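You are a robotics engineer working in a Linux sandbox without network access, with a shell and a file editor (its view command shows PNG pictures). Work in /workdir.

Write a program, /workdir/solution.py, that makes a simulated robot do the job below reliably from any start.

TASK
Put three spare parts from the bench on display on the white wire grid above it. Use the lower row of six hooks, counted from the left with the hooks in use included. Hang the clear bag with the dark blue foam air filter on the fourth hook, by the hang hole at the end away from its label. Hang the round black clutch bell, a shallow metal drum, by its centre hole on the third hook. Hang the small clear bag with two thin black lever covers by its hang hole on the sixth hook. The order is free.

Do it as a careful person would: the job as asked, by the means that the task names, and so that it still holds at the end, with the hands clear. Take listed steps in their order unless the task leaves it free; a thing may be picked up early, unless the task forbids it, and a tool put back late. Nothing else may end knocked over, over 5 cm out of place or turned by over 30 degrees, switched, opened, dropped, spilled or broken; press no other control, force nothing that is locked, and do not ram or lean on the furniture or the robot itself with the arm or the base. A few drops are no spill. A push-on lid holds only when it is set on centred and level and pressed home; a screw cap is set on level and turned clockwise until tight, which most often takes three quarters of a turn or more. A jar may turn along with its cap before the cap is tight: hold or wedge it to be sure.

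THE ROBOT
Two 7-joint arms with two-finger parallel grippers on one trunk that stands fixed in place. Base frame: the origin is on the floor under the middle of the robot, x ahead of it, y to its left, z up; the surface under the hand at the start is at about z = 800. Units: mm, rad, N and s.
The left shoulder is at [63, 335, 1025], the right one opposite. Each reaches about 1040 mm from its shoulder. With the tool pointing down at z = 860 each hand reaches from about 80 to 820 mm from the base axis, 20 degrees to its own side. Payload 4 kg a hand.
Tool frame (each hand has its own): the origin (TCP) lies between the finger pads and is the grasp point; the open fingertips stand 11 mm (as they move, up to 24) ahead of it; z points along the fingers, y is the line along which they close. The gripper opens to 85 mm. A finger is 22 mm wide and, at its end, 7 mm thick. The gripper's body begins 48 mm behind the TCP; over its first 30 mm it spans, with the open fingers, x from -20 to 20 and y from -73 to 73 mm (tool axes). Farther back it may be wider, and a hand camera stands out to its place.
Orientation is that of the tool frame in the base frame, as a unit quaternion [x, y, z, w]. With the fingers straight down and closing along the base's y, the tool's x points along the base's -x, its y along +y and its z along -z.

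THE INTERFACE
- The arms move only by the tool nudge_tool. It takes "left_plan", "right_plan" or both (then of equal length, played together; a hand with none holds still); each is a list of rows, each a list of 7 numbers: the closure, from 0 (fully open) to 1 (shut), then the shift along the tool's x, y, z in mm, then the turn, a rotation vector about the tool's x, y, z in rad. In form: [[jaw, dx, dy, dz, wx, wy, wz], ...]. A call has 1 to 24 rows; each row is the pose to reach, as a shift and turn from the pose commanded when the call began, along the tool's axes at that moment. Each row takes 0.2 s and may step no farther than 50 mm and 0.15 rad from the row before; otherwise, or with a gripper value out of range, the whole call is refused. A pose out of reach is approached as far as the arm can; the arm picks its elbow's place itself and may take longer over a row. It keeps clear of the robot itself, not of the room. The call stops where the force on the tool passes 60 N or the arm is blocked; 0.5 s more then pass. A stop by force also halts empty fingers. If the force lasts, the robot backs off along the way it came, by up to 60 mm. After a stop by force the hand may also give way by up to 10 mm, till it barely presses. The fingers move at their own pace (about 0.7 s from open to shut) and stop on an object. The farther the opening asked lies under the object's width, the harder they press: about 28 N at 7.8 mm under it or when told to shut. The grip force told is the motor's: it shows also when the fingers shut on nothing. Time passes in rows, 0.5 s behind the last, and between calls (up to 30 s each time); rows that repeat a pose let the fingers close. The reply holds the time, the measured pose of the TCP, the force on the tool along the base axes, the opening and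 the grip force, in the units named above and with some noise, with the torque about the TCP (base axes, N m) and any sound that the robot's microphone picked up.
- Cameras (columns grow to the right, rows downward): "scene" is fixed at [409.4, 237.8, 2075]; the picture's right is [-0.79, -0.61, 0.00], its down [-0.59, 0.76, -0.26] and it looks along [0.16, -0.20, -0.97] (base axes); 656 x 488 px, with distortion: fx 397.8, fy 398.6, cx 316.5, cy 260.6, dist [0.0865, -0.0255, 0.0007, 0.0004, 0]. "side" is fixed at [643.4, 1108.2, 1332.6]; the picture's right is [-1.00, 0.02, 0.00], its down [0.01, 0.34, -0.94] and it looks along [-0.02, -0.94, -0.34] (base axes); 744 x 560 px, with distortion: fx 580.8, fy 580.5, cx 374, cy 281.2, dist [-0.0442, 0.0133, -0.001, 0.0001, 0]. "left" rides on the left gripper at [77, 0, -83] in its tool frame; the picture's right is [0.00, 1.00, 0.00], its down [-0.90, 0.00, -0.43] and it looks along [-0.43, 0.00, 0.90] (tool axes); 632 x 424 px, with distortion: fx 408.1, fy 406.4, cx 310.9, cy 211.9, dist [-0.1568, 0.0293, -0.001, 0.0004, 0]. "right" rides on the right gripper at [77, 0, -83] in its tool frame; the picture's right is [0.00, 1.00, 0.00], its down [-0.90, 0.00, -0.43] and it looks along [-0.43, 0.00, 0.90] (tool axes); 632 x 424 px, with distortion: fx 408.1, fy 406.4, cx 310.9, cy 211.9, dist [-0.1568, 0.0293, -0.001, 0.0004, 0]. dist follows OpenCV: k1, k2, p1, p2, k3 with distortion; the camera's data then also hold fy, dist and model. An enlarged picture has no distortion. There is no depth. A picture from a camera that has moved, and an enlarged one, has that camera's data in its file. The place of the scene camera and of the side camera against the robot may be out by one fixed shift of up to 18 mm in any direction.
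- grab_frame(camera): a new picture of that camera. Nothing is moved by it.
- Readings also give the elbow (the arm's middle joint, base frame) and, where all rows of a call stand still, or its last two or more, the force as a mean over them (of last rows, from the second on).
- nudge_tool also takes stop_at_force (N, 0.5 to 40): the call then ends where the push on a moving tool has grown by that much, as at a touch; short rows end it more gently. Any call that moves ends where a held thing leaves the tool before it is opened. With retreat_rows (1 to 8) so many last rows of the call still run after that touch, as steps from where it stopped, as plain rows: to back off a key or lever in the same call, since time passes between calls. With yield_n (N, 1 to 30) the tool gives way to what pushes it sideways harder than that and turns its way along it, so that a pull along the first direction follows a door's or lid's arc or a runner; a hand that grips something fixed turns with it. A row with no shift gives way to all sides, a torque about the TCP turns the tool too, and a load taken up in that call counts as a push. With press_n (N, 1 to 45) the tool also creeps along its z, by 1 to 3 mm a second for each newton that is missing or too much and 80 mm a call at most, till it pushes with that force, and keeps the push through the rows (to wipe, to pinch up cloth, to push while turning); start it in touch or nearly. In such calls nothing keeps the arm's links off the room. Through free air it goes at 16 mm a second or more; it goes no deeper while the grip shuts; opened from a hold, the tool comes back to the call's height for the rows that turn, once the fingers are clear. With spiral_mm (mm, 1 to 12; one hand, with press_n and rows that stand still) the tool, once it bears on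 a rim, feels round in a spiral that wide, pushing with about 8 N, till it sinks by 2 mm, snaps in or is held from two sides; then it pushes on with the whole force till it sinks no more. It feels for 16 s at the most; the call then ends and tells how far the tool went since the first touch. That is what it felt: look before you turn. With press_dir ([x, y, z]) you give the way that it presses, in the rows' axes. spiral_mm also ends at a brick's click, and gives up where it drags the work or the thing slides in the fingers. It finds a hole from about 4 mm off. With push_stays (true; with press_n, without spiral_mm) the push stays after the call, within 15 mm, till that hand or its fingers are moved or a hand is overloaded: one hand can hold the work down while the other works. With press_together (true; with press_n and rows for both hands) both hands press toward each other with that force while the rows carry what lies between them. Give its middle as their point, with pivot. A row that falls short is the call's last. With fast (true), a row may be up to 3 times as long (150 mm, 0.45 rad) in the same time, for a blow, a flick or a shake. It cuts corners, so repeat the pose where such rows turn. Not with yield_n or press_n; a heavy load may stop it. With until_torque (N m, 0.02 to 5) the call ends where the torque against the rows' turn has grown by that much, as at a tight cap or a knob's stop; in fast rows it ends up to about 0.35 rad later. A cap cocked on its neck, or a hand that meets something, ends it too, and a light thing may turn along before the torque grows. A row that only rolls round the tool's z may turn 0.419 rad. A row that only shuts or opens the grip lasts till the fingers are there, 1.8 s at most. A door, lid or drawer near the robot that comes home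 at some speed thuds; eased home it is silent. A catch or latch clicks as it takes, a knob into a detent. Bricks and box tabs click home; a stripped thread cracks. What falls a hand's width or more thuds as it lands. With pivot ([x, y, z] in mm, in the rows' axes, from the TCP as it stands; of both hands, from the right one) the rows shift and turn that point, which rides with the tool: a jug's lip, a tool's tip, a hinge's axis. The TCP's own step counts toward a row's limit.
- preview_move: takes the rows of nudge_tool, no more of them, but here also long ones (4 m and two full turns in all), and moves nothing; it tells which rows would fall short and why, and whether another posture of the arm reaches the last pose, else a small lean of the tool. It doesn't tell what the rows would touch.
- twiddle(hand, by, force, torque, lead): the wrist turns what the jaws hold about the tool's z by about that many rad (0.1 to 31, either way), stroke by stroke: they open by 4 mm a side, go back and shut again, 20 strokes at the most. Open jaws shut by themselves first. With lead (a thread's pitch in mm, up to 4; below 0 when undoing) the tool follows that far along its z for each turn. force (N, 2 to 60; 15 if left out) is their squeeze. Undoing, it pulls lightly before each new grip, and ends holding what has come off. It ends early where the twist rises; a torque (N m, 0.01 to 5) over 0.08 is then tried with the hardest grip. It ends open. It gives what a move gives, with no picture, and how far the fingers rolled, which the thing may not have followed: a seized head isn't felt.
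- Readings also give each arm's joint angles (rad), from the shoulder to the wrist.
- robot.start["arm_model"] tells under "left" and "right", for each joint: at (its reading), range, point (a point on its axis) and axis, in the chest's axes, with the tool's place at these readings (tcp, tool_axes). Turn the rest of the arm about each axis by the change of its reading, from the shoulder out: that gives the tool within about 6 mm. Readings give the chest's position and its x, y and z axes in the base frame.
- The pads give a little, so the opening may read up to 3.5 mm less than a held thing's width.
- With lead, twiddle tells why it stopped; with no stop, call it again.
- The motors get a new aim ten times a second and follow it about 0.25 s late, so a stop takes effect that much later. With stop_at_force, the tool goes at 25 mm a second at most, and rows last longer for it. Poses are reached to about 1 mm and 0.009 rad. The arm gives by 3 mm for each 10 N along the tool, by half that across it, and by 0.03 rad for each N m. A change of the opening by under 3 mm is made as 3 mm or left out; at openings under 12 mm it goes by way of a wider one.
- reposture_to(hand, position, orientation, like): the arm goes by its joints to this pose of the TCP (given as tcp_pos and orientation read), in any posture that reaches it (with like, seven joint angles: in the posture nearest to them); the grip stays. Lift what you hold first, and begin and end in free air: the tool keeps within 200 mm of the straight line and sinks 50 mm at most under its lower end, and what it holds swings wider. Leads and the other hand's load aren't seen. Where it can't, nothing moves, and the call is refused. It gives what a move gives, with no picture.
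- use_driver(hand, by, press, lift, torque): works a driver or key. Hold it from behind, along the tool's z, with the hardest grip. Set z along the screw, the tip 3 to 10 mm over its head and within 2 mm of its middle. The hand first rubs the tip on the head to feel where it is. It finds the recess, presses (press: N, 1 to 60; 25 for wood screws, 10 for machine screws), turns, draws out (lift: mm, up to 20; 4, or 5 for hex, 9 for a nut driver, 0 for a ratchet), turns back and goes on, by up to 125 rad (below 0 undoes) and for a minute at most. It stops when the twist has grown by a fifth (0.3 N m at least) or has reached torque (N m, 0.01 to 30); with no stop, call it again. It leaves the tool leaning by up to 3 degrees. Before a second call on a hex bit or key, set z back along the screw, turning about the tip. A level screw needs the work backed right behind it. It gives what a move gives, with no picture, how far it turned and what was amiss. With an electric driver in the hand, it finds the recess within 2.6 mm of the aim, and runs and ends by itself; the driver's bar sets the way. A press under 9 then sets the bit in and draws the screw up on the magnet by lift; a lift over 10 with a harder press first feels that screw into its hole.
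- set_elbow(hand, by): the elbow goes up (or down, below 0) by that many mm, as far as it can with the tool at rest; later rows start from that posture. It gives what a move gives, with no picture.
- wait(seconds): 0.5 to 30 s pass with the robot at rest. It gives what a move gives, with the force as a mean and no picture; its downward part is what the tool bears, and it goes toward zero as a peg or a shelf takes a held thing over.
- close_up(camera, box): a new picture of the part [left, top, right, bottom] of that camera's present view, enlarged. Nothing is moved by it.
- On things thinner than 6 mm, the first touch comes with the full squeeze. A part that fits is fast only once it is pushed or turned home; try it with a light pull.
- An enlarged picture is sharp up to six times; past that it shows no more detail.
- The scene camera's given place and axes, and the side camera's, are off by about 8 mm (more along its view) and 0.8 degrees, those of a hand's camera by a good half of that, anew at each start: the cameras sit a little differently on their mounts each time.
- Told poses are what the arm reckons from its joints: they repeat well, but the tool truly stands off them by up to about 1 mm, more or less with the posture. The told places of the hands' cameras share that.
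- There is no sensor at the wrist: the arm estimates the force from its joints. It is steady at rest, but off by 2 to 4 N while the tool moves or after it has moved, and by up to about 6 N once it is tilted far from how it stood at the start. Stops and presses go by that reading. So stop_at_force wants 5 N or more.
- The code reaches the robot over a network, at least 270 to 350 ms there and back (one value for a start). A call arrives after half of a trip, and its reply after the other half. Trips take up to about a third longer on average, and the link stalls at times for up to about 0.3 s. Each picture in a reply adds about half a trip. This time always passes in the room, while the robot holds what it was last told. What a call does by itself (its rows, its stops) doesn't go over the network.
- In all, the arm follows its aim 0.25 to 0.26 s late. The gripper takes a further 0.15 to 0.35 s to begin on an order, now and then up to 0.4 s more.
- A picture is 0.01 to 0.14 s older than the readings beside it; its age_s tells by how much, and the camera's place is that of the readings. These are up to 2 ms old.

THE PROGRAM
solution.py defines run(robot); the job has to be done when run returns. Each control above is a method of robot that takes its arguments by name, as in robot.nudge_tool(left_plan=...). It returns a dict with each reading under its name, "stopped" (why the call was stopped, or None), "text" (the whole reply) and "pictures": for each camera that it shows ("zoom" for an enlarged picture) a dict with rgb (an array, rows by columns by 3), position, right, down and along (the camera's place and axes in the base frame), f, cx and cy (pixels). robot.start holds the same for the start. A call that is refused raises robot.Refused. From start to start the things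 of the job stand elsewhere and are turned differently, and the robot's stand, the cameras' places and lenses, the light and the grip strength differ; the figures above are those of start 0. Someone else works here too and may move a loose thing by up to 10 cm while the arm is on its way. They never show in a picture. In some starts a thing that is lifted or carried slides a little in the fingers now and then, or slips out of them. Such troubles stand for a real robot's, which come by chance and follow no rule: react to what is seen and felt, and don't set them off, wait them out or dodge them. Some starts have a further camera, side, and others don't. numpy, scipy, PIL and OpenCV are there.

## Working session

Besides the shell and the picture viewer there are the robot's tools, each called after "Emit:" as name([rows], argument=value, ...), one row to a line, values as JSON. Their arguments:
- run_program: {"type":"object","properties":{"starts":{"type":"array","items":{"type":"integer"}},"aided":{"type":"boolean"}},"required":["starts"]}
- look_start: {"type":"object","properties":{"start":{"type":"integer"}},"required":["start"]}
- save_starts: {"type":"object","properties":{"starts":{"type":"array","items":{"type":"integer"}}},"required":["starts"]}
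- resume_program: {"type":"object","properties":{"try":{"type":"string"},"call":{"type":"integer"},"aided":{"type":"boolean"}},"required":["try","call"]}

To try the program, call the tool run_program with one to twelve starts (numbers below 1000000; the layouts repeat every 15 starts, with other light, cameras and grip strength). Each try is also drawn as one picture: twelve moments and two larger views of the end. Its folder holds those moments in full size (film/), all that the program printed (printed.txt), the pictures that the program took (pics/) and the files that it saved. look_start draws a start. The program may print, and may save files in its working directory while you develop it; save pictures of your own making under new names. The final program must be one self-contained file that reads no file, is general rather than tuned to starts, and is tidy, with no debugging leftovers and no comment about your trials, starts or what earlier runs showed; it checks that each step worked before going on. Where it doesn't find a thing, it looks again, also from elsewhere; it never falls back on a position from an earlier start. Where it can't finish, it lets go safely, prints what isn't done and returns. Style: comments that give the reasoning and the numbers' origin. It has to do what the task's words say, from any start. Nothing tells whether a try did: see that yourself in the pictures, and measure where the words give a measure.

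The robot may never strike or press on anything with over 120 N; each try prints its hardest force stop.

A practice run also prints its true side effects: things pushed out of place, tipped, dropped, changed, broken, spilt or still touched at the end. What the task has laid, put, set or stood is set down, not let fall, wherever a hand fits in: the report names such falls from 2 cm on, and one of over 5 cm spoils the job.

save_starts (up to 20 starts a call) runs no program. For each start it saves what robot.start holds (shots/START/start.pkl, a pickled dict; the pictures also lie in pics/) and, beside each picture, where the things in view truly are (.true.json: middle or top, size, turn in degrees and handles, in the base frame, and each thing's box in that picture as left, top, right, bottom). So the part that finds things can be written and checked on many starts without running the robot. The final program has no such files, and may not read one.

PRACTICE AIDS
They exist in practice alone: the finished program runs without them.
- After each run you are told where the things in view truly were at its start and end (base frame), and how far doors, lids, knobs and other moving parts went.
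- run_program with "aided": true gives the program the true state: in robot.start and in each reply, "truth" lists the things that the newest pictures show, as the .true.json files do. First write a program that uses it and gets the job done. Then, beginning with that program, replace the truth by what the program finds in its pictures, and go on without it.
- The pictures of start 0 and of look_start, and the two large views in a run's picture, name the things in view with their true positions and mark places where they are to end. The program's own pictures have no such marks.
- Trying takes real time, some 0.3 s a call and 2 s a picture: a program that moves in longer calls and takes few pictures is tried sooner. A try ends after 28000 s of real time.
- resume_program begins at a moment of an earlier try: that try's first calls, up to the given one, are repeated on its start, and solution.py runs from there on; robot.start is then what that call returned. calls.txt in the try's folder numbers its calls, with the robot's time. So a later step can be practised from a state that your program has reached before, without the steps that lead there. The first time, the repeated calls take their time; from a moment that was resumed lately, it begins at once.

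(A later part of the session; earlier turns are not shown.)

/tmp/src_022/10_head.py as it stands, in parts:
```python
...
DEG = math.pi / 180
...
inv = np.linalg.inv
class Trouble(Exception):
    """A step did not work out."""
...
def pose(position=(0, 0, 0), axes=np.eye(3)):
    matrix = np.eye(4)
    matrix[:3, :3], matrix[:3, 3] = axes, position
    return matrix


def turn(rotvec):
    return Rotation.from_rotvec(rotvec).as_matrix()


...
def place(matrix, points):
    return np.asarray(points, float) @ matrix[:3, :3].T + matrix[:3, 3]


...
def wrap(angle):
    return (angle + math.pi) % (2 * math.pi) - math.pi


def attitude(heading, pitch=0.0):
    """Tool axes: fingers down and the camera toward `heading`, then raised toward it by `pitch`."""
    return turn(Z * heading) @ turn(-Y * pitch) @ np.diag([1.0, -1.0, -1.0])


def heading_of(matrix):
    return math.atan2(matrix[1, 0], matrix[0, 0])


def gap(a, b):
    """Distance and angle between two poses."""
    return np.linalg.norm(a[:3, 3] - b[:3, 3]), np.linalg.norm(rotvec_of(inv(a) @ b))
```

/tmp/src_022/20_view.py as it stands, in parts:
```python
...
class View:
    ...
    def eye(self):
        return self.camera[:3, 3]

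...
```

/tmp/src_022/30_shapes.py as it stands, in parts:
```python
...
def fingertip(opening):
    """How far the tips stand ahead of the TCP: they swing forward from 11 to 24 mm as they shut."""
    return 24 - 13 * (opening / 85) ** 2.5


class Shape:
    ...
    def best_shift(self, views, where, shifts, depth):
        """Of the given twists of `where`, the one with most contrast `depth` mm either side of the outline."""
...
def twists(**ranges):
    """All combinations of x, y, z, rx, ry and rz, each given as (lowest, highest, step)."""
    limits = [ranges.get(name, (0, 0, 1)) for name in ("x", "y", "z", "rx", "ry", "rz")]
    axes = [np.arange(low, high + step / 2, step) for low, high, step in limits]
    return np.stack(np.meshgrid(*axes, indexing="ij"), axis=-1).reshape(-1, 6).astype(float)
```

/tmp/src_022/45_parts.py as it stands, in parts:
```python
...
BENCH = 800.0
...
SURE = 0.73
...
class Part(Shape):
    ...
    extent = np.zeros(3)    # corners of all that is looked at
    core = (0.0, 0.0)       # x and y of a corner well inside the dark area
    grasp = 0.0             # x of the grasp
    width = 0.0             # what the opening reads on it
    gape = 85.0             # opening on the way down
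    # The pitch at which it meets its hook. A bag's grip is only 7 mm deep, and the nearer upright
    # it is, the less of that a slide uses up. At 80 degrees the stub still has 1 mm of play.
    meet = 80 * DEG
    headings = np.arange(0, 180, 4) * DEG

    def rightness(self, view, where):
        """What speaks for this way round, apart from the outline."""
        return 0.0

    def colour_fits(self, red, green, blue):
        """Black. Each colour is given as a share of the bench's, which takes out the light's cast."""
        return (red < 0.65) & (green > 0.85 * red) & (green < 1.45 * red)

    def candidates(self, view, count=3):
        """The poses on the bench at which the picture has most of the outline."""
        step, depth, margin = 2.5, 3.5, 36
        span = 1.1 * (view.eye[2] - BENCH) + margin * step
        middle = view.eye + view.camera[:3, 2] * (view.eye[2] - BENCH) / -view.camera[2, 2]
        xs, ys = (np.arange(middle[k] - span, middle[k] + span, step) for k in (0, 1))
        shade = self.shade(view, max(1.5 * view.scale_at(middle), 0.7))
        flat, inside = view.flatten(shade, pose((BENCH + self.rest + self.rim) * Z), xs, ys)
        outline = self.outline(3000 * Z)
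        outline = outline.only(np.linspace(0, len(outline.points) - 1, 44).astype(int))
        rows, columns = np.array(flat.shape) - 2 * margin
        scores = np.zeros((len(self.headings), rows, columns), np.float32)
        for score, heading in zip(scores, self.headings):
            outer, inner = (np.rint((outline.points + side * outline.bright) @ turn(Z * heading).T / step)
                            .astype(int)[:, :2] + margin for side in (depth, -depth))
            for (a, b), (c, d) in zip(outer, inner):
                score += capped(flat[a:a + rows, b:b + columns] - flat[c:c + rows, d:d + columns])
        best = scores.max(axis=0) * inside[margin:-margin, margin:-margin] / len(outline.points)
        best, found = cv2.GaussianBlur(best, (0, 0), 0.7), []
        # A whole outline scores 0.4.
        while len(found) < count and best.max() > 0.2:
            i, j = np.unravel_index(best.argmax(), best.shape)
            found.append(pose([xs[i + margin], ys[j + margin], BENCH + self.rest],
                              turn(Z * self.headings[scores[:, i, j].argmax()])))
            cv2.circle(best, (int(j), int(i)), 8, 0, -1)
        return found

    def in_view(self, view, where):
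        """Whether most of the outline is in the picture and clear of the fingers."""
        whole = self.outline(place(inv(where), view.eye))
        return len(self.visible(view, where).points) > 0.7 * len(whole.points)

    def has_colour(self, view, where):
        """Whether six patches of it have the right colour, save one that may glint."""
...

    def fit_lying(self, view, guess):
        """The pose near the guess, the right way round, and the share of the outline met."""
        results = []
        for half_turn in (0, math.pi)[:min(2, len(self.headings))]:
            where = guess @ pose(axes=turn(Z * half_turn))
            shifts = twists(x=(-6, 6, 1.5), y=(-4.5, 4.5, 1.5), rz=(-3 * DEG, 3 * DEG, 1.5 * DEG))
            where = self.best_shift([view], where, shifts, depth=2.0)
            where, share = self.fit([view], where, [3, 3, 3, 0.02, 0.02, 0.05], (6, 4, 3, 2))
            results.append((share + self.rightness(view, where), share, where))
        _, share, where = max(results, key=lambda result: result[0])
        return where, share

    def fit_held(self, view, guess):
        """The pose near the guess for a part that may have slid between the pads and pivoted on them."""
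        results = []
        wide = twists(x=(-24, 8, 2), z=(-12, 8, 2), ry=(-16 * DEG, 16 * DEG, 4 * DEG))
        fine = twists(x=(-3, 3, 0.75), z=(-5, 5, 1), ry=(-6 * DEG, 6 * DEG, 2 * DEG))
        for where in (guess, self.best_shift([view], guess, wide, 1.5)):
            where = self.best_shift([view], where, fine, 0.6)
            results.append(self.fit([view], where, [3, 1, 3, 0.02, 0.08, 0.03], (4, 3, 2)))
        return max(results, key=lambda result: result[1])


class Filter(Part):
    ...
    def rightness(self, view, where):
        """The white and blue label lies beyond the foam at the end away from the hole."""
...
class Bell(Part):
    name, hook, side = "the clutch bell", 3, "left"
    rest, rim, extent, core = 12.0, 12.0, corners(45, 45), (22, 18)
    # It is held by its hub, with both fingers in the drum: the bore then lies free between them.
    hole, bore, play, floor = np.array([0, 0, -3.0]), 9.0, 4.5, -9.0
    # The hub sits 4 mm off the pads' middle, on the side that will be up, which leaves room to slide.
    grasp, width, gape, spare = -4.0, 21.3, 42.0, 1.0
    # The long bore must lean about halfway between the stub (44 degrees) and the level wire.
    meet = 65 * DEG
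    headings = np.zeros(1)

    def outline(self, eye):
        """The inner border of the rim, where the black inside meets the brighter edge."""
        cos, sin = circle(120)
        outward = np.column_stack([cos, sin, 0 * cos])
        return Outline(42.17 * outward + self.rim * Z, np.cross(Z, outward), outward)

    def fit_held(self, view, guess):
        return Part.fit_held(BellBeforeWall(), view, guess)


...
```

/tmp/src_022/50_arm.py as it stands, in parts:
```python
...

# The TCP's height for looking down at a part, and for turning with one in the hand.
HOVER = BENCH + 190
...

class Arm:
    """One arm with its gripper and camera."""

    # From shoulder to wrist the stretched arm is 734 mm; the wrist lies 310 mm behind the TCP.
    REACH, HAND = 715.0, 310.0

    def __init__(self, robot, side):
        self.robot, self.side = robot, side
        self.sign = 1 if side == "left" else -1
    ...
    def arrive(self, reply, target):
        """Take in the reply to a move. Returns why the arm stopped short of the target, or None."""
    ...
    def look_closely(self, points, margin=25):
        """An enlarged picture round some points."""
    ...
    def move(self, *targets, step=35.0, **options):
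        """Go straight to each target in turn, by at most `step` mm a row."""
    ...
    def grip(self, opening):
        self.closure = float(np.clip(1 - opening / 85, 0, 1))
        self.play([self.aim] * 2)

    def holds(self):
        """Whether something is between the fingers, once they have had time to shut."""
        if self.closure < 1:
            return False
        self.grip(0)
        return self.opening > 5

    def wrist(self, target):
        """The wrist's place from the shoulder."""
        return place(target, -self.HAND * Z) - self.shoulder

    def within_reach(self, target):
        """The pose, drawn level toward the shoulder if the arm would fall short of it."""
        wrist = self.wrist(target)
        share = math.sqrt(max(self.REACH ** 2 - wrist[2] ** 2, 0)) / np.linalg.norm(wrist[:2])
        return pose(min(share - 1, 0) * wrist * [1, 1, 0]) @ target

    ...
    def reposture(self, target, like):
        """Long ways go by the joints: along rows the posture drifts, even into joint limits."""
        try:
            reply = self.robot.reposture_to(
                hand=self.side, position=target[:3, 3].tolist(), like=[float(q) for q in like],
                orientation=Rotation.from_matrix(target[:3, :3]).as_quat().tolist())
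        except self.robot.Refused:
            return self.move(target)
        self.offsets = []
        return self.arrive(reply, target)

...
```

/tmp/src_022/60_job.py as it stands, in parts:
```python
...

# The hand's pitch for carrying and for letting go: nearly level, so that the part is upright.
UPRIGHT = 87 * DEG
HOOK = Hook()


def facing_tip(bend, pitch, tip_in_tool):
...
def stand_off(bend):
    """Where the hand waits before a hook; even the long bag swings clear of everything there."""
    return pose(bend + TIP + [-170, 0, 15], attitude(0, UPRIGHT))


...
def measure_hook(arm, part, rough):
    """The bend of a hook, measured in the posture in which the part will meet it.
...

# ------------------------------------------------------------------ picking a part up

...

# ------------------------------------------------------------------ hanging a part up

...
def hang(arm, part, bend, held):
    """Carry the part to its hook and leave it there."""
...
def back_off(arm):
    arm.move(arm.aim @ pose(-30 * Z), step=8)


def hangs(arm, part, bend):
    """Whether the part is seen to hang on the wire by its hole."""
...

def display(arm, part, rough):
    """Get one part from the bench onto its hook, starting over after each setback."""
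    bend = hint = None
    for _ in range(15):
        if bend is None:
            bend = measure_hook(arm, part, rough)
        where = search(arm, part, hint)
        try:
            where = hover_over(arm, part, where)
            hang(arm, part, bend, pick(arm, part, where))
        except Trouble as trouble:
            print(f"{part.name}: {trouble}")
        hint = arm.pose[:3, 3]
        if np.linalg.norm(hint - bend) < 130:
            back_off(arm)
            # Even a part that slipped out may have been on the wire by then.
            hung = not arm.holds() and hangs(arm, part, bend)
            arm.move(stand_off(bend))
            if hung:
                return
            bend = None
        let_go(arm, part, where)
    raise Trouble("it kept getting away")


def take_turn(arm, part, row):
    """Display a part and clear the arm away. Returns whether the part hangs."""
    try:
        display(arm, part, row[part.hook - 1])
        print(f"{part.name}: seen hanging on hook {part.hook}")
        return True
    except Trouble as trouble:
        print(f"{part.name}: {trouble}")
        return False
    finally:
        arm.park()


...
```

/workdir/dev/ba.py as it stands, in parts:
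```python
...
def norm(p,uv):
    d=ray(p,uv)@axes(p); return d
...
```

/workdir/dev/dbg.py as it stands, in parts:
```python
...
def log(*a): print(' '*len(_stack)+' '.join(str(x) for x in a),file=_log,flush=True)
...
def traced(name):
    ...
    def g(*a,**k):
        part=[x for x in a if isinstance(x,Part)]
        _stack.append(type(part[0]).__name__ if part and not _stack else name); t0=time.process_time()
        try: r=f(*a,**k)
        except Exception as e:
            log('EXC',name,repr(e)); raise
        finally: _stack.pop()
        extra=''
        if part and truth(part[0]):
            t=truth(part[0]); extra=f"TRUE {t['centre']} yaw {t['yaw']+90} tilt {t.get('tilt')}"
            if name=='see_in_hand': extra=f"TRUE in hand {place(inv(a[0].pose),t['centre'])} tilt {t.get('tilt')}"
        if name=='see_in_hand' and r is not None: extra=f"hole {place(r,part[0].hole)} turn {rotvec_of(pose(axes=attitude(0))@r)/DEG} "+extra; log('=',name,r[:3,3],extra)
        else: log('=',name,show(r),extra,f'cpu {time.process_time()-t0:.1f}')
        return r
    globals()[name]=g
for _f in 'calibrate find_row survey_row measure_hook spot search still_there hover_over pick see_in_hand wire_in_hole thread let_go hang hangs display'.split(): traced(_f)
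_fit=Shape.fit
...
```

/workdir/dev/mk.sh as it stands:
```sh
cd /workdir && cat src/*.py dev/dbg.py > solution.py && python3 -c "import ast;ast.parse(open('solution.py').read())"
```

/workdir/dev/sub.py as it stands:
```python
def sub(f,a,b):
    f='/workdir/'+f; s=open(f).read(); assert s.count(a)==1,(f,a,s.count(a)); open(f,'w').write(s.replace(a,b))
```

View /tmp/a.png

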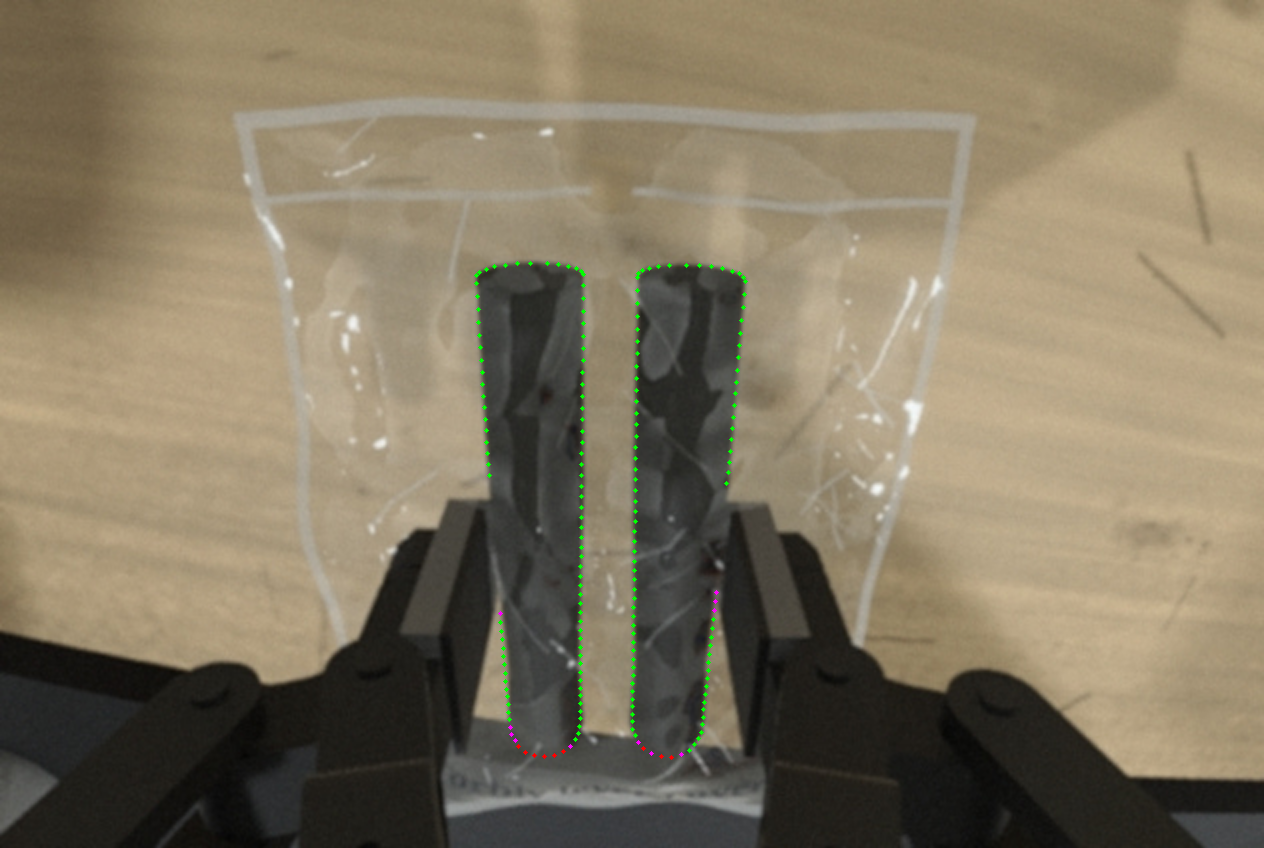

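```bash
cd /workdir; python3 - <<'E'
exec(open('dev/sub.py').read())
# ---------------- arms
s=open('src/50_arm.py').read()
a=s.index("# The TCP's height for looking"); b=s.index('class Arm:')
s=s[:a]+'''# The hand's pitch for carrying and for letting go: nearly level, so that the part is upright.
UPRIGHT = 87 * DEG


'''+s[b:]
a=s.index('    def within_reach'); 
s=s[:a]+'''    def reaches(self, target):
        return np.linalg.norm(self.wrist(target)) <= self.REACH

    def within_reach(self, target):
        """The pose, drawn level toward the shoulder if the arm would fall short of it."""
        wrist = self.wrist(target)
        share = math.sqrt(max(self.REACH ** 2 - wrist[2] ** 2, 0)) / np.linalg.norm(wrist[:2])
        return pose(min(share - 1, 0) * wrist * [1, 1, 0]) @ target

    def bearing(self, point):
        x, y, _ = point - self.shoulder
        return math.atan2(y, x)

    def in_plane(self, target):
        """The pose at the same place with the fingers down and the camera away from the shoulder."""
        return self.within_reach(pose(target[:3, 3], attitude(self.bearing(target[:3, 3]))))

    def level(self, target):
        """The level pose in the arm's plane through the target, as near as the elbow can fold."""
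        bearing = self.bearing(target[:3, 3])
        return pose(self.shoulder + turn(Z * bearing) @ [580, 0, 95], attitude(bearing, UPRIGHT))

    def points_down(self):
        return self.pose[2, 2] < -math.cos(55 * DEG)

    def reposture(self, target, like):
        """Long ways go by the joints: along rows the posture drifts, even into joint limits.

        The first and the last joint of `like` count from the arm's plane and the hand's heading.
        """
        bearing = self.bearing(place(target, -self.HAND * Z))
        roll = np.clip(wrap(heading_of(target) - bearing), -2.9, 2.9) if like[5] > 0 else 0
        like = np.array(like, float) - self.sign * np.array([bearing, 0, 0, 0, 0, 0, roll])
        try:
            reply = self.robot.reposture_to(
                hand=self.side, position=target[:3, 3].tolist(), like=like.tolist(),
                orientation=Rotation.from_matrix(target[:3, :3]).as_quat().tolist())
        except self.robot.Refused:
            return self.move(target)
        self.offsets = []
        return self.arrive(reply, target)

    def over_bench(self, target):
        """Go to a pose with the fingers down, elbow up and the last joint taking the heading."""
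        if not self.points_down():
            if gap(self.aim, self.level(target))[0] > 20:
                self.reposture(self.level(target), [0, 0.35, 0, 2.35, 0, -1.1, 0])
            self.move(self.in_plane(target))
        return self.reposture(target, [0, 0.5, 0, 1.5, 0, 1.1, 0])

    def raise_hand(self):
        """Swing the hand up till it is level.

        On the way the wrist is straight for a moment. Rows get through that only in the arm's
        own plane; a move by the joints would dip toward the bench and swing far out.
        """
        low = self.in_plane(self.aim)
        stopped = self.over_bench(low) if gap(self.aim, low)[1] > 0.15 else None
        return stopped or self.move(self.level(low))

    def before_grid(self, target):
        """Go to a pose that faces the wall with the elbow swung out, so that the wrist stays bent."""
        stopped = self.raise_hand() if self.points_down() else None
        return stopped or self.reposture(target, [-0.6, 0.7, -1.0, 1.7, -1.2, -0.9, 1.7])

    def park(self):
        """Out to the arm's own side, clear of the other arm and of the work."""
        return self.over_bench(pose([380, 480 * self.sign, 1100], attitude(0)))


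'''
s=s.replace('''        """Long ways go by the joints: along rows the posture drifts, even into joint limits.

        The first and the last joint of `like` count from the arm's plane and the hand's heading.
        """
        bearing = self.bearing(place(target, -self.HAND * Z))
        roll = np.clip(wrap(heading_of(target) - bearing), -2.9, 2.9) if like[5] > 0 else 0
        like = np.array(like, float) - self.sign * np.array([bearing, 0, 0, 0, 0, 0, roll])
''','''        """Long ways go by the joints: along rows the posture drifts, even into joint limits.

        The first angle of `like` counts from the wrist's bearing.
        """
        like = [float(like[0] - self.sign * self.bearing(self.wrist(target))), *map(float, like[1:])]
''').replace('like=like.tolist(),','like=like,')
s=s.replace('''        return self.reposture(target, [0, 0.5, 0, 1.5, 0, 1.1, 0])''','''        roll = np.clip(wrap(heading_of(target) - self.bearing(self.wrist(target))), -2.9, 2.9)
        return self.reposture(target, [0, 0.5, 0, 1.5, 0, 1.1, -self.sign * roll])''')
s=s.replace('''        """The wrist's place from the shoulder."""
        return place(target, -self.HAND * Z) - self.shoulder''','''        return place(target, -self.HAND * Z)''')
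s=s.replace("np.linalg.norm(self.wrist(target)) <= self.REACH","np.linalg.norm(self.wrist(target) - self.shoulder) <= self.REACH").replace("        wrist = self.wrist(target)\n","        wrist = self.wrist(target) - self.shoulder\n")
open('src/50_arm.py','w').write(s)

# ---------------- parts
s=open('src/45_parts.py').read()
a=s.index('    def fit_lying'); b=s.index('    def fit_held')
s=s[:a]+'''    def fit_lying(self, view, guess, give=1):
        """The pose near the guess, the right way round, and the share of the outline met."""
        results, spread = [], [3, 3, 3 * give, 0.02 * give, 0.02 * give, 0.05]
        for half_turn in (0,) if self.is_round else (0, math.pi):
            where = guess @ pose(axes=turn(Z * half_turn))
            shifts = twists(x=(-6, 6, 1.5), y=(-4.5, 4.5, 1.5), rz=(-3 * DEG, 3 * DEG, 1.5 * DEG))
            where = self.best_shift([view], where, shifts, depth=2.0)
            where, share = self.fit([view], where, spread, (6, 4, 3, 2))
            results.append((share + self.rightness(view, where), share, where))
        _, share, where = max(results, key=lambda result: result[0])
        return where, share

    def fit_fallen(self, view, guess):
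        """The same for a part that may have come to lean on other things, which are up to 50 mm high."""
        result = self.fit_lying(view, guess)
        if result[1] > 0.85:
            return result
        tilts = twists(x=(-9, 9, 3), y=(-6, 6, 2), rx=(-24 * DEG, 24 * DEG, 12 * DEG),
                       ry=(-36 * DEG, 36 * DEG, 12 * DEG), rz=(-6 * DEG, 6 * DEG, 6 * DEG))
        # Raised along the line of sight, it keeps its place in the picture.
        sight = view.eye - guess[:3, 3]
        guesses = [self.best_shift([view], pose(sight * rise / sight[2]) @ guess, tilts, 2.0) for rise in (8, 20, 32)]
        return max([result] + [self.fit_lying(view, where, give=5) for where in guesses], key=lambda result: result[1])

'''+s[b:]
s=s.replace("    headings = np.arange(0, 180, 4) * DEG\n","    is_round = False\n").replace("    headings = np.zeros(1)\n","    is_round = True\n")
s=s.replace('''        scores = np.zeros((len(self.headings), rows, columns), np.float32)
        for score, heading in zip(scores, self.headings):''','''        headings = np.arange(0, 1 if self.is_round else 180, 4) * DEG
        scores = np.zeros((len(headings), rows, columns), np.float32)
        for score, heading in zip(scores, headings):''').replace("self.headings[scores","headings[scores")
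open('src/45_parts.py','w').write(s)

# ---------------- job
s=open('src/60_job.py').read()
s=s.replace('''# The hand's pitch for carrying and for letting go: nearly level, so that the part is upright.
UPRIGHT = 87 * DEG
''','')
a=s.index('# ------------------------------------------------------------------ picking'); b=s.index('# ------------------------------------------------------------------ hanging')
s=s[:a]+'''# ------------------------------------------------------------------ finding a part

# How far over its grasp the hand looks at a part, and how far it first lifts it.
HOVER, LIFT = 165.0, 75.0


def spot(arm, part, handled):
    """The part's pose if it lies in the camera's present view, else None."""
    fit = part.fit_fallen if handled else part.fit_lying
    view = arm.look()
    results = [fit(view, guess) for guess in part.candidates(view) if part.has_colour(view, guess)]
    results = [(where, share) for where, share in results if share > 0.5 and part.in_view(view, where)]
    for where, _ in sorted(results, key=lambda result: -result[1])[:2]:
        where, share = fit(arm.look_closely(place(where, part.extent)), where)
        if share > 0.6:
            # A round part counts as heading away from the shoulder, which spares the wrist a turn.
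            spin = arm.bearing(where[:3, 3]) - heading_of(where) if part.is_round else 0
            return where @ pose(axes=turn(Z * spin))
    return None


def search(arm, part, hint):
    """Look for the part all over the arm's side of the bench, beginning where it was last."""
    # A picture takes in about 300 by 600 mm; the later spots lie between and round the first four.
    spots = [(600, 280), (400, 280), (400, -50), (600, -50), (500, 480), (500, 120),
             (330, 120), (330, 480), (800, 280), (800, 0), (800, 500), (450, -250)]
    spots = [(x, y * arm.sign) for x, y in spots]
    if hint is not None:
        spots = sorted(spots + [hint[:2]], key=lambda spot: np.linalg.norm(spot - hint[:2]))
    for x, y in spots:
        # Raised by 15 degrees, the camera has the spot in the clear part of its view.
        # Raised by 40, it sees up to the wall while the hand keeps away from the hooks.
        look = pose([x, y, 1130], attitude(0, 15 * DEG)) if x < 700 else pose([720, y, 1100], attitude(0, 40 * DEG))
        arm.over_bench(arm.within_reach(look))
        where = spot(arm, part, hint is not None)
        if where is not None:
            return where
    raise Trouble("it was not found on the bench")


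def settled(where):
    """The pose without its tilt, if that is within the 2 degrees by which a fit may be out."""
    return where if where[2, 2] < math.cos(2 * DEG) else pose(where[:3, 3], turn(Z * heading_of(where)))


def grasp_on(part, lean=0.0):
    """The hand in the part's frame as its open fingers touch down, with the camera toward the hole."""
    # A leaning finger touches with its rear corner, 11 mm off its middle. That corner goes to the grasp.
    tips = pose([part.grasp + 20 * math.sin(lean), 0, part.floor + 11 * math.sin(lean)], attitude(0, lean))
    return tips @ pose(-fingertip(part.gape) * Z)


def choose_grasp(arm, part, where):
    """The square grasp, or one that leans back as far as it must to reach a part near the wall."""
    half_turn = pose(axes=turn(Z * math.pi))
    leaning = [way @ grasp_on(part, lean * DEG) for lean in range(5, 46, 5) for way in (np.eye(4), half_turn)]
    for grasp in [grasp_on(part)] + leaning:
        if arm.reaches(where @ pose(50 * Z) @ grasp):
            return grasp
    raise Trouble("it lies out of reach")


def hover_over(arm, part, where, handled):
    """Bring the hand over the part till two looks agree, since it may be moved meanwhile."""
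    for _ in range(5):
        arm.over_bench(arm.within_reach(settled(where) @ choose_grasp(arm, part, where) @ pose(-HOVER * Z)))
        before, where = where, spot(arm, part, handled)
        if where is None:
            break
        distance, angle = gap(before, where)
        if distance < 25 and angle < 0.25:
            return settled(where)
    raise Trouble("it was no longer where it had been seen")


def still_there(arm, part, where):
    """The refined pose, provided that the part still lies as it did."""
    view = arm.look()
    where = part.best_shift([view], where, twists(x=(-4, 4, 1), y=(-4, 4, 1)), 1.5)
    where, share = part.fit([view], where, [2, 2, 3, 0.04, 0.04, 0.03], (6, 4, 3))
    if share < SURE:
        raise Trouble("it no longer lay under the hand")
    return settled(where)


# ------------------------------------------------------------------ picking a part up

def pick(arm, part, where, grasp):
    """Grasp the part and lift it. Returns its pose in the hand."""
    arm.closure = 1 - part.gape / 85
    # The fingertips stop 25 mm over the top of the part for a last look.
    if arm.move(where @ pose((part.rest - part.floor + 25) * Z) @ grasp, stop_at_force=15):
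        raise Trouble("the hand did not get to it")
    where = still_there(arm, part, where)
    # The grip is only as deep as the bag's seam lets it be, so the depth is felt, not reckoned.
    arm.move(where @ pose(22 * Z) @ grasp, step=15)
    touched = arm.move(where @ pose(-14 * Z) @ grasp, step=8, stop_at_force=6)
    if not touched or (inv(where) @ arm.pose)[2, 3] > grasp[2, 3] + 6:
        raise Trouble("the fingers did not get down beside it")
    where = still_there(arm, part, where)
    # The tips swing forward as they shut.
    swing = fingertip(part.width) - fingertip(part.gape)
    arm.move(pose((swing + part.spare) * where[:3, 2]) @ arm.aim)
    arm.grip(0)
    check_grip(arm, part)
    arm.move(arm.within_reach(pose(LIFT * Z) @ arm.aim), step=20)
    # The pads centre the part and set it square.
    return inv(pose((swing + max(part.spare, 0)) * Z) @ grasp)


def check_grip(arm, part):
    if abs(arm.opening - part.width) > 4:
        raise Trouble("it was not in the fingers")


def look_in_hand(arm, part, held):
    """The part's present pose in the hand, or None if it does not show clearly."""
    view = arm.look()
    check_grip(arm, part)
    where, share = part.fit_held(view, view.tool @ held)
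    return inv(view.tool) @ where if share > SURE else None


def see_in_hand(arm, part, held):
    for _ in range(2):
        seen = look_in_hand(arm, part, held)
        if seen is not None:
            return seen
    raise Trouble("it was not seen clearly in the hand")


def check_depth(arm, part, held):
    """The grip is only 7 to 14 mm deep. A part that has sunk in it is better set down than carried on."""
    seen = look_in_hand(arm, part, held)
    # Before something dark the outline may not show; the look before the white wall is still to come.
    if seen is not None and (seen - held)[2] @ [part.grasp, 0, 0, 1] > 3:
        raise Trouble("it slid toward the fingertips")


def stand_up(arm, part, held):
    """Turn the part upright close to its place. After that its weight no longer draws it out of the grip."""
    check_depth(arm, part, held)
    low = arm.in_plane(arm.aim)
    if gap(arm.aim, low)[1] > 0.15:
        arm.over_bench(low)
        check_depth(arm, part, held)
    arm.raise_hand()
    check_depth(arm, part, held)


def let_go(arm, part, home):
    """Free the hand after a setback. What it still holds is first set down at `home`."""
    if arm.holds():
        down, height = home @ grasp_on(part), LIFT
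        if arm.points_down() and np.linalg.norm((arm.pose - down)[:2, 3]) > 40:
            # Fetched from elsewhere, it has to clear what lies between, though it may hang askew.
            arm.move(arm.aim @ pose(-120 * Z), step=20)
            height = HOVER
        arm.over_bench(arm.within_reach(pose(height * Z) @ down))
        arm.move(pose(-12 * Z) @ down, step=8, stop_at_force=6)
    arm.grip(part.gape)
    if arm.pose[2, 3] < BENCH + HOVER:
        arm.move(pose(40 * Z) @ arm.aim, arm.within_reach(pose(40 * Z) @ arm.aim @ pose(-100 * Z)))
    arm.grip(85)


'''+s[b:]
a=s.index('def display'); b=s.index('def take_turn')
s=s[:a]+'''def display(arm, part, rough):
    """Get one part from the bench onto its hook, starting over after each setback."""
    bend = None
    for _ in range(15):
        if bend is None:
            bend = measure_hook(arm, part, rough)
        where = search(arm, part, part.last_near)
        if part.home is None:
            part.home = pose([*where[:2, 3], BENCH + part.rest], turn(Z * heading_of(where)))
        try:
            where = hover_over(arm, part, where, part.last_near is not None)
            grasp = choose_grasp(arm, part, where)
            held = pick(arm, part, where, grasp)
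            if grasp[2, 2] > -0.999:
                raise Trouble("it has to be fetched back first")
            if where[2, 2] > 0.999 and where[2, 3] < BENCH + part.rest + 8:
                part.home = where
            stand_up(arm, part, held)
            hang(arm, part, bend, held)
        except Trouble as trouble:
            print(f"{part.name}: {trouble}")
        if np.linalg.norm(arm.pose[:3, 3] - bend) < 130:
            back_off(arm)
            # Even a part that slipped out may have been on the wire by then.
            hung = not arm.holds() and hangs(arm, part, bend)
            arm.move(stand_off(bend))
            if hung:
                return
            bend = None
        let_go(arm, part, part.home)
        part.last_near = arm.pose[:3, 3]
    raise Trouble("it kept getting away")


'''+s[b:]
open('src/60_job.py','w').write(s)
sub('src/45_parts.py','''    is_round = False
''','''    is_round = False

    def __init__(self):
        self.home = None        # a clear place where it has lain flat
        self.last_near = None   # where the hand was after its last attempt on it
''')
sub('dev/dbg.py',"pick see_in_hand wire_in_hole","pick look_in_hand stand_up wire_in_hole")
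s=open('dev/dbg.py').read().replace("name=='see_in_hand'","name=='look_in_hand'").replace("log('=',name,r[:3,3],extra)","log('= see_in_hand',r[:3,3],extra)")
open('dev/dbg.py','w').write(s)
E
sh dev/mk.sh; cat dev/exp3.py
```

```text
def run(robot):
    robot.start['pictures']=robot.grab_frame(camera='left')['pictures']; arm=Arm(robot,'left'); arm.closure=1.0
    def rep(tag):
        r=robot.grab_frame(camera='left')
        t=[x for x in r['truth'] if x['name'].startswith('clutch')]
        print(tag,np.round(arm.pose[:3,3]),'w',arm.opening,[ (np.round(place(inv(arm.pose),x['centre']),1),x.get('tilt')) for x in t], 'pitch %.0f'%(math.degrees(math.acos(-arm.pose[2,2]))))
    rep('lifted')
    target=pose([750.8,225.4,1151.7],attitude(0,87*DEG)); start=arm.aim
    try:
        robot.reposture_to(hand='left',position=target[:3,3].tolist(),like=[-arm.bearing(target)-0.6,0.7,-1.0,1.7,1.9,0.9,-1.4],orientation=Rotation.from_matrix(target[:3,:3]).as_quat().tolist())
    except robot.Refused as e: print('refused',e)
    for k in range(3):
        st=arm.move(target); rep(f'there {st}')
        if arm.opening<5: break
        st=arm.move(start); rep(f'back {st}')
        if arm.opening<5: break
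```

Emit:
run_program(starts=[3,2,121], aided=true)

```text
start 3: the program ran to its end; ended at 748 s after 347 calls; force stops 0; side effects: none; picture: runs/025_start3/film.png
truly, at the start (base frame, mm): air filter pack middle [624.0, 269.0, 808.0], turned 93.0 degrees; fourth lower bench hook top [980.0, 25.0, 1130.0], turned -90.0 degrees; clutch bell middle [305.0, 363.0, 812.0], turned 163.0 degrees; third lower bench hook top [980.0, 175.0, 1130.0], turned -90.0 degrees; lever cover pack middle [383.0, 54.0, 808.0], turned -81.0 degrees; sixth lower bench hook top [980.0, -275.0, 1130.0], turned -90.0 degrees
truly, at the end (base frame, mm): air filter pack middle [845.0, 207.0, 828.0], turned -89.0 degrees; fourth lower bench hook top [980.0, 25.0, 1130.0], turned -90.0 degrees; clutch bell middle [961.0, 175.0, 1123.0], turned 90.0 degrees; third lower bench hook top [980.0, 175.0, 1130.0], turned -90.0 degrees; lever cover pack middle [964.0, -275.0, 1065.0], turned -90.0 degrees; sixth lower bench hook top [980.0, -275.0, 1130.0], turned -90.0 degrees; bearing pack middle [578.0, 559.0, 806.0], turned -93.0 degrees; front brake pad pack middle [586.0, 406.0, 805.0], turned -87.0 degrees; indicator bulb middle [650.0, -526.0, 832.0], turned 180.0 degrees; indicator bulb middle [650.0, -561.0, 832.0], turned 180.0 degrees; blackened bulb middle [650.0, -596.0, 832.0], turned 180.0 degrees; bulb rack middle [650.0, -580.0, 812.0], turned 180.0 degrees; stock slip pad middle [554.0, 730.0, 804.0], turned -87.0 degrees; sundries drawer middle [443.0, -382.0, 679.0], slid to 0.0 (shut 0.0, open 330.0); brakes drawer middle [443.0, 581.0, 679.0], slid to 0.0 (shut 0.0, open 330.0)
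truly, parts that move: sundries drawer slides from 0 (shut) to 330 (open) mm: 0 at the start, 0 to 0 on the way, 0 at the end; parts scale tare button slides from 0 (shut) to 2 (open) mm: -0 at the start, -0 to -0 on the way, -0 at the end; brakes drawer slides from 0 (shut) to 330 (open) mm: 0 at the start, 0 to 0 on the way, 0 at the end; test button slides from 0 (shut) to 4 (open) mm: -0 at the start, -0 to -0 on the way, -0 at the end; tester power switch turns from -12 (shut) to 12 (open) degrees: -12 at the start, -12 to -12 on the way, -12 at the end; degreaser spray bottle trigger turns from 0 (shut) to 20 (open) degrees: -0 at the start, -0 to -0 on the way, -0 at the end; plugs drawer slides from 0 (shut) to 330 (open) mm: 0 at the start, 0 to 0 on the way, 0 at the end
the bag with the air filter: it slid toward the fingertips
the bag with the air filter: it was not in the fingers
the bag with the air filter: it did not get to the grid
the bag with the air filter: it was not found on the bench
the clutch bell: it was not in the fingers
the clutch bell: seen hanging on hook 3
the bag of lever covers: it slid toward the fingertips
the bag of lever covers: seen hanging on hook 6
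the bag with the air filter: it was not found on the bench
NOT DONE: the bag with the air filter is not on hook 4

start 2: the program ran to its end; ended at 530 s after 264 calls; force stops 0; side effects: none; picture: runs/025_start2/film.png
truly, at the start (base frame, mm): air filter pack middle [625.0, 360.0, 808.0], turned -90.0 degrees; fourth lower bench hook top [1030.0, 125.0, 1130.0], turned -90.0 degrees; clutch bell middle [401.0, 407.0, 812.0], turned -115.0 degrees; third lower bench hook top [1030.0, 275.0, 1130.0], turned -90.0 degrees; lever cover pack middle [371.0, 181.0, 808.0], turned -10.0 degrees; sixth lower bench hook top [1030.0, -175.0, 1130.0], turned -90.0 degrees
truly, at the end (base frame, mm): air filter pack middle [1014.0, 125.0, 1027.0], turned -90.0 degrees; fourth lower bench hook top [1030.0, 125.0, 1130.0], turned -90.0 degrees; clutch bell middle [1013.0, 275.0, 1123.0], turned -90.0 degrees; third lower bench hook top [1030.0, 275.0, 1130.0], turned -90.0 degrees; lever cover pack middle [1014.0, -175.0, 1065.0], turned -90.0 degrees; sixth lower bench hook top [1030.0, -175.0, 1130.0], turned -90.0 degrees; front brake pad pack middle [636.0, 506.0, 805.0], turned -87.0 degrees; blackened bulb middle [700.0, -497.0, 832.0], turned 180.0 degrees; indicator bulb middle [700.0, -462.0, 832.0], turned 180.0 degrees; indicator bulb middle [700.0, -427.0, 832.0], turned 180.0 degrees; bearing pack middle [628.0, 659.0, 806.0], turned -93.0 degrees; bulb rack middle [700.0, -480.0, 812.0], turned 180.0 degrees
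truly, parts that move: test button slides from 0 (shut) to 4 (open) mm: -0 at the start, -0 to -0 on the way, -0 at the end; degreaser spray bottle trigger turns from 0 (shut) to 20 (open) degrees: -0 at the start, -0 to -0 on the way, -0 at the end; tester power switch turns from -12 (shut) to 12 (open) degrees: -12 at the start, -12 to -12 on the way, -12 at the end
the bag with the air filter: it no longer lay under the hand
the bag with the air filter: it slid toward the fingertips
the bag with the air filter: seen hanging on hook 4
the clutch bell: it was not in the fingers
the clutch bell: it was not in the fingers
the clutch bell: seen hanging on hook 3
the bag of lever covers: seen hanging on hook 6

start 121: the program ran to its end; ended at 464 s after 219 calls; force stops 0; side effects: none; picture: runs/025_start121/film.png
truly, at the start (base frame, mm): air filter pack middle [498.0, 310.0, 808.0], turned -90.0 degrees; fourth lower bench hook top [980.0, 75.0, 1130.0], turned -90.0 degrees; clutch bell middle [315.0, 276.0, 812.0], turned -17.0 degrees; third lower bench hook top [980.0, 225.0, 1130.0], turned -90.0 degrees; lever cover pack middle [426.0, 17.0, 808.0], turned -96.0 degrees; sixth lower bench hook top [980.0, -225.0, 1130.0], turned -90.0 degrees; 743 drive belt pack middle [539.0, 161.0, 811.0], turned -83.0 degrees
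truly, at the end (base frame, mm): air filter pack middle [965.0, 75.0, 1027.0], turned -90.0 degrees; fourth lower bench hook top [980.0, 75.0, 1130.0], turned -90.0 degrees; clutch bell middle [961.0, 225.0, 1123.0], turned -90.0 degrees; third lower bench hook top [980.0, 225.0, 1130.0], turned -90.0 degrees; lever cover pack middle [965.0, -225.0, 1065.0], turned -90.0 degrees; sixth lower bench hook top [980.0, -225.0, 1130.0], turned -90.0 degrees; front brake pad pack middle [509.0, 456.0, 805.0], turned -87.0 degrees; bearing pack middle [501.0, 609.0, 806.0], turned -93.0 degrees; indicator bulb middle [650.0, -476.0, 832.0], turned 180.0 degrees; indicator bulb middle [650.0, -511.0, 832.0], turned 180.0 degrees; blackened bulb middle [650.0, -546.0, 832.0], turned 180.0 degrees; bulb rack middle [650.0, -530.0, 812.0], turned 180.0 degrees
truly, parts that move: test button slides from 0 (shut) to 4 (open) mm: -0 at the start, -0 to -0 on the way, -0 at the end; tester power switch turns from -12 (shut) to 12 (open) degrees: -12 at the start, -12 to -12 on the way, -12 at the end; degreaser spray bottle trigger turns from 0 (shut) to 20 (open) degrees: -0 at the start, -0 to -0 on the way, -0 at the end
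the bag with the air filter: it was not in the fingers
the bag with the air filter: seen hanging on hook 4
the clutch bell: seen hanging on hook 3
the bag of lever covers: seen hanging on hook 6
```

```bash
cd /workdir; python3 dev/stats.py '025_*' | cut -c1-400
```

```text
start2 F h0.96 s0.87 q0.23 F8 [-23.4 31.8][-27.7 13.8][-28.8 17.2] 0.5/12 moved | B h0.98 s0.9 q0.27 F7 [ 4.1 15.9] 1.2/21 DROP[470. 422. 970.] DROP[452. 419. 902.] | C h0.89 s0.85 q0.79 F8 [ 0.2 23.8][-3.3 24.3] 0.5/11 
start3 F h0.85 s0.84 q0.05 F7 [-27.7 13.8][-27.3 16.5][-36.1 19.3][-27.6 13.8][-27.1 17. ][-28.  13.9][-30.6 14.2] DROP[ 624. 264. 1027.] DROP[ 669. 210. 1142.] | B h0.98 s0.94 q0.2 F6 [ 4.4 16.3][ 3.3 16.5] 1.8/21 DROP[ 452. 381. 1000.] | C h0.91 s0.76 q0.46 F5 [-1.1 24.5][-1.1 28.4][-0.6 24.6][-5.4 25.1] 1.1/12  | F h0.96 s1 q0.67 F5  
start121 F h0.89 s0.88 q0.3 F4 [-27.8 15.2][-34.6 15.6] 1.1/11 DROP[ 605. 306. 1048.] | B h0.86 s1 q0.43 F7 [ 4.1 16.3][ 3.1 18.3] 1.5/20  | C h0.89 s0.79 q0.84 F4 [-0.1 23.5] 1.4/12 
```

```bash
cd /workdir; for r in 025_start3 025_start2 025_start121; do echo == $r; grep -v "pic v\|^ *fit " runs/$r/log.txt | grep -B7 "left the tool" | sed -E 's/ F \[[^]]*\]//; s/stopped.*(left the tool).*(heard[^]]*|$)/DROP \2/; s/hole \[[^]]*\]//' | cut -c1-190; done
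```

```text
== 025_start3
  . l t 229.0 [601.9 267.6 821.3] e [ 0.   0.1 -0.5] w 85.2 q -0.08 0.82 -0.34 1.44 0.30 0.94 2.74  
  . l t 231.2 [601.9 267.6 821.3] e [0.4 0.  1.3] w 80.0 q -0.08 0.81 -0.34 1.44 0.30 0.94 2.74  
  . l t 232.9 [601.9 267.6 896.3] e [-0.5  0.6  0.8] w 80.0 q -0.10 0.72 -0.38 1.36 0.28 1.11 2.77  
 = pick [-28.  -0.  14.][180.   0.   0.] TRUE [629.0, 270.0, 883.0] yaw 183.0 tilt 0 cpu 0.1
  = see_in_hand [-27.6   0.   13.8]  turn [ 0.1 -0.   0.1] TRUE in hand [-27.6   0.2  14.2] tilt 0
  . l t 242.4 [601.9 267.6 896.3] e [ 0.3 -0.3  0.1] w 80.0 q 0.17 0.68 0.10 1.37 -0.07 1.09 0.07  
  = see_in_hand [-27.1  -0.1  17. ]  turn [ 0.  -4.5 -0. ] TRUE in hand [-27.4  -0.2  17.4] tilt 5
  . l t 245.9 [ 638.5  263.  1120. ] e [-14.8   0.9 -93.2] w 9.2 q 0.04 0.23 -0.09 2.08 -0.14 -0.06 0.16 DROP 
--
  . l t 275.7 [652.7 262.6 821.4] e [0.1 0.4 1.4] w 80.0 q 0.26 0.89 0.30 1.23 -0.27 1.06 0.21  
  . l t 277.3 [652.7 262.6 896.4] e [-0.3  1.   0.3] w 80.0 q 0.26 0.81 0.31 1.14 -0.24 1.22 0.18  
 = pick [-28.  -0.  14.][180.   0.   0.] TRUE [625.0, 268.0, 882.0] yaw -9.0 tilt 0 cpu 0.1
  = see_in_hand [-28.   -0.2  13.9]  turn [ 0.1  0.  -0.3] TRUE in hand [-27.8  -0.5  14.6] tilt 0
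  . l t 281.5 [ 638.7  264.3 1120. ] e [-0.9  1.7  0.3] w 80.0 q -0.34 0.41 -0.55 2.36 -0.07 -1.10 0.23  
  = see_in_hand [-30.6  -0.1  14.2]  turn [-0.1  0.4 -0.1] TRUE in hand [-30.6   0.2  14.9] tilt 87
 = stand_up None TRUE [651.0, 264.0, 1089.0] yaw -7.0 tilt 87 cpu 0.2
  . l t 284.1 [ 750.8   25.3 1152.4] e [-82.1 184.2  -9.9] w 66.8 q -0.29 0.43 -0.66 2.21 -0.20 -0.99 0.36 DROP 
--
  . l t 415.6 [301.2 362.8 811.7] e [-0.7 -0.7 13.5] w 42.4 q -0.35 0.32 -0.26 2.45 0.22 0.39 -0.22 stopped in row 5 (left hand): the force on the tool changed by as much as w 
  = still_there [305.3 363.1 812.6][0.  0.  6.6] TRUE [305.0, 363.0, 812.0] yaw 253.0 tilt 0 cpu 0.0
  . l t 417.2 [300.5 362.1 828. ] e [ 1.   0.4 -0.1] w 42.4 q -0.36 0.31 -0.27 2.44 0.22 0.40 -0.21  
  . l t 419.1 [300.5 362.1 828. ] e [ 0.7  0.4 -0.2] w 21.6 q -0.35 0.31 -0.27 2.44 0.22 0.40 -0.22  
  . l t 420.9 [300.5 362.1 903. ] e [ 0.6  0.6 -0. ] w 21.6 q -0.46 0.09 -0.34 2.32 0.05 0.74 -0.04  
 = pick [ 4.  -0.  15.6][180.   0.   0.] TRUE [305.0, 363.0, 887.0] yaw 254.0 tilt 0 cpu 0.1
  = see_in_hand [ 4.4 -0.  16.3]  turn [-0.2 -1.5 -0. ] TRUE in hand [ 3.9  0.2 16. ] tilt 0
  . l t 423.5 [ 639.3  400.8 1120. ] e [-186.9  -19.4 -120.5] w 0.0 q -0.41 -0.09 -0.24 2.35 -0.27 0.20 0.29 DROP 
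== 025_start2
  . l t 302.2 [397.9 406.2 811.1] e [ 0.2  0.  14. ] w 42.5 q -0.41 0.47 -0.24 2.14 0.20 0.56 -0.18 stopped in row 5 (left hand): the force on the tool changed by as much as w 
  = still_there [401.2 406.9 812.7][-0.4  4.2 11.9] TRUE [401.0, 407.0, 812.0] yaw -25.0 tilt 0 cpu 0.0
  . l t 303.8 [398.3 406.2 827.9] e [-0.4  0.4 -0.8] w 42.5 q -0.41 0.46 -0.24 2.13 0.20 0.56 -0.18  
  . l t 305.4 [398.3 406.2 827.9] e [-0.4  0.5 -0.1] w 21.6 q -0.41 0.46 -0.24 2.13 0.20 0.57 -0.18  
  . l t 307.1 [398.3 406.2 902.9] e [-0.8 -0.1  0.3] w 21.6 q -0.46 0.30 -0.29 2.04 0.11 0.82 -0.10  
 = pick [ 4.  -0.  15.6][180.   0.   0.] TRUE [401.0, 407.0, 887.0] yaw -25.0 tilt 0 cpu 0.1
  = see_in_hand [ 4.1 -0.1 15.9]  turn [ 0.2  0.1 -0. ] TRUE in hand [ 3.6 -0.2 16.2] tilt 0
  . l t 309.2 [ 630.3  455.5 1120. ] e [-160.4  -33.5 -150.2] w 0.0 q -0.51 0.10 -0.30 2.16 0.07 0.42 -0.04 DROP 
--
  . l t 328.9 [452.4 418.3 872. ] e [-0.2  0.1  0.3] w 42.0 q -0.36 0.46 -0.18 1.91 0.11 0.79 -0.09  
  = still_there [456.  419.3 812.2][ 0.   0.  12.1] TRUE [455.0, 419.0, 812.0] yaw -27.0 tilt 0 cpu 0.0
  . l t 330.6 [452.1 418.5 846.9] e [ 0.4  0.2 -0.2] w 42.0 q -0.35 0.50 -0.17 1.94 0.12 0.72 -0.10  
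  . l t 332.8 [452.1 418.5 810.9] e [-0.5 -0.2 13.9] w 42.0 q -0.34 0.55 -0.16 1.96 0.14 0.65 -0.12 stopped in row 5 (left hand): the force on the tool changed by as much as w 
  = still_there [455.3 419.1 812.8][-0.6  4.6 12.1] TRUE [455.0, 419.0, 812.0] yaw -27.0 tilt 0 cpu 0.1
  . l t 334.4 [451.8 418.4 827.6] e [ 0.4 -0.2 -0.2] w 42.0 q -0.34 0.54 -0.16 1.96 0.13 0.65 -0.11  
  . l t 336.1 [451.8 418.4 827.6] e [ 0.4 -0.1 -0.2] w 21.6 q -0.34 0.54 -0.16 1.96 0.13 0.65 -0.11  
  . l t 337.7 [451.8 418.4 902.6] e [ 0.6  0.2 -0.5] w 0.0 q -0.36 0.40 -0.18 1.87 0.09 0.88 -0.08 DROP 
== 025_start121
  . l t 143.9 [526.  311.1 806.3] e [ 0.  -0.4 13.7] w 85.3 q 0.04 0.65 0.00 1.75 -0.00 0.74 -0.03 stopped in row 5 (left hand): the force on the tool changed by as much as w 
  = still_there [498.4 310.8 808.4][ 0.  0. -0.] TRUE [498.0, 310.0, 808.0] yaw 0.0 tilt 0 cpu 0.0
  . l t 145.5 [526.  310.7 821.3] e [ 0.1  0.2 -0.1] w 85.3 q 0.04 0.64 0.00 1.75 -0.00 0.74 -0.03  
  . l t 147.9 [526.  310.7 821.3] e [0.3 0.2 1.3] w 80.0 q 0.04 0.64 0.00 1.75 -0.00 0.75 -0.03  
  . l t 149.6 [526.  310.7 896.3] e [ 0.1  0.  -0. ] w 80.0 q 0.04 0.52 0.00 1.67 0.00 0.94 -0.04  
 = pick [-28.  -0.  14.][180.   0.   0.] TRUE [498.0, 310.0, 881.0] yaw 0.0 tilt 2 cpu 0.1
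  = see_in_hand [-27.8  -0.   15.2]  turn [-0.1 -1.8  0.1] TRUE in hand [-28.2   0.8  15.2] tilt 2
  . l t 152.9 [ 642.2  304.6 1120. ] e [-37.    1.7 -72.2] w 30.7 q 0.09 0.16 0.06 2.24 0.05 -0.30 -0.06 DROP 
```

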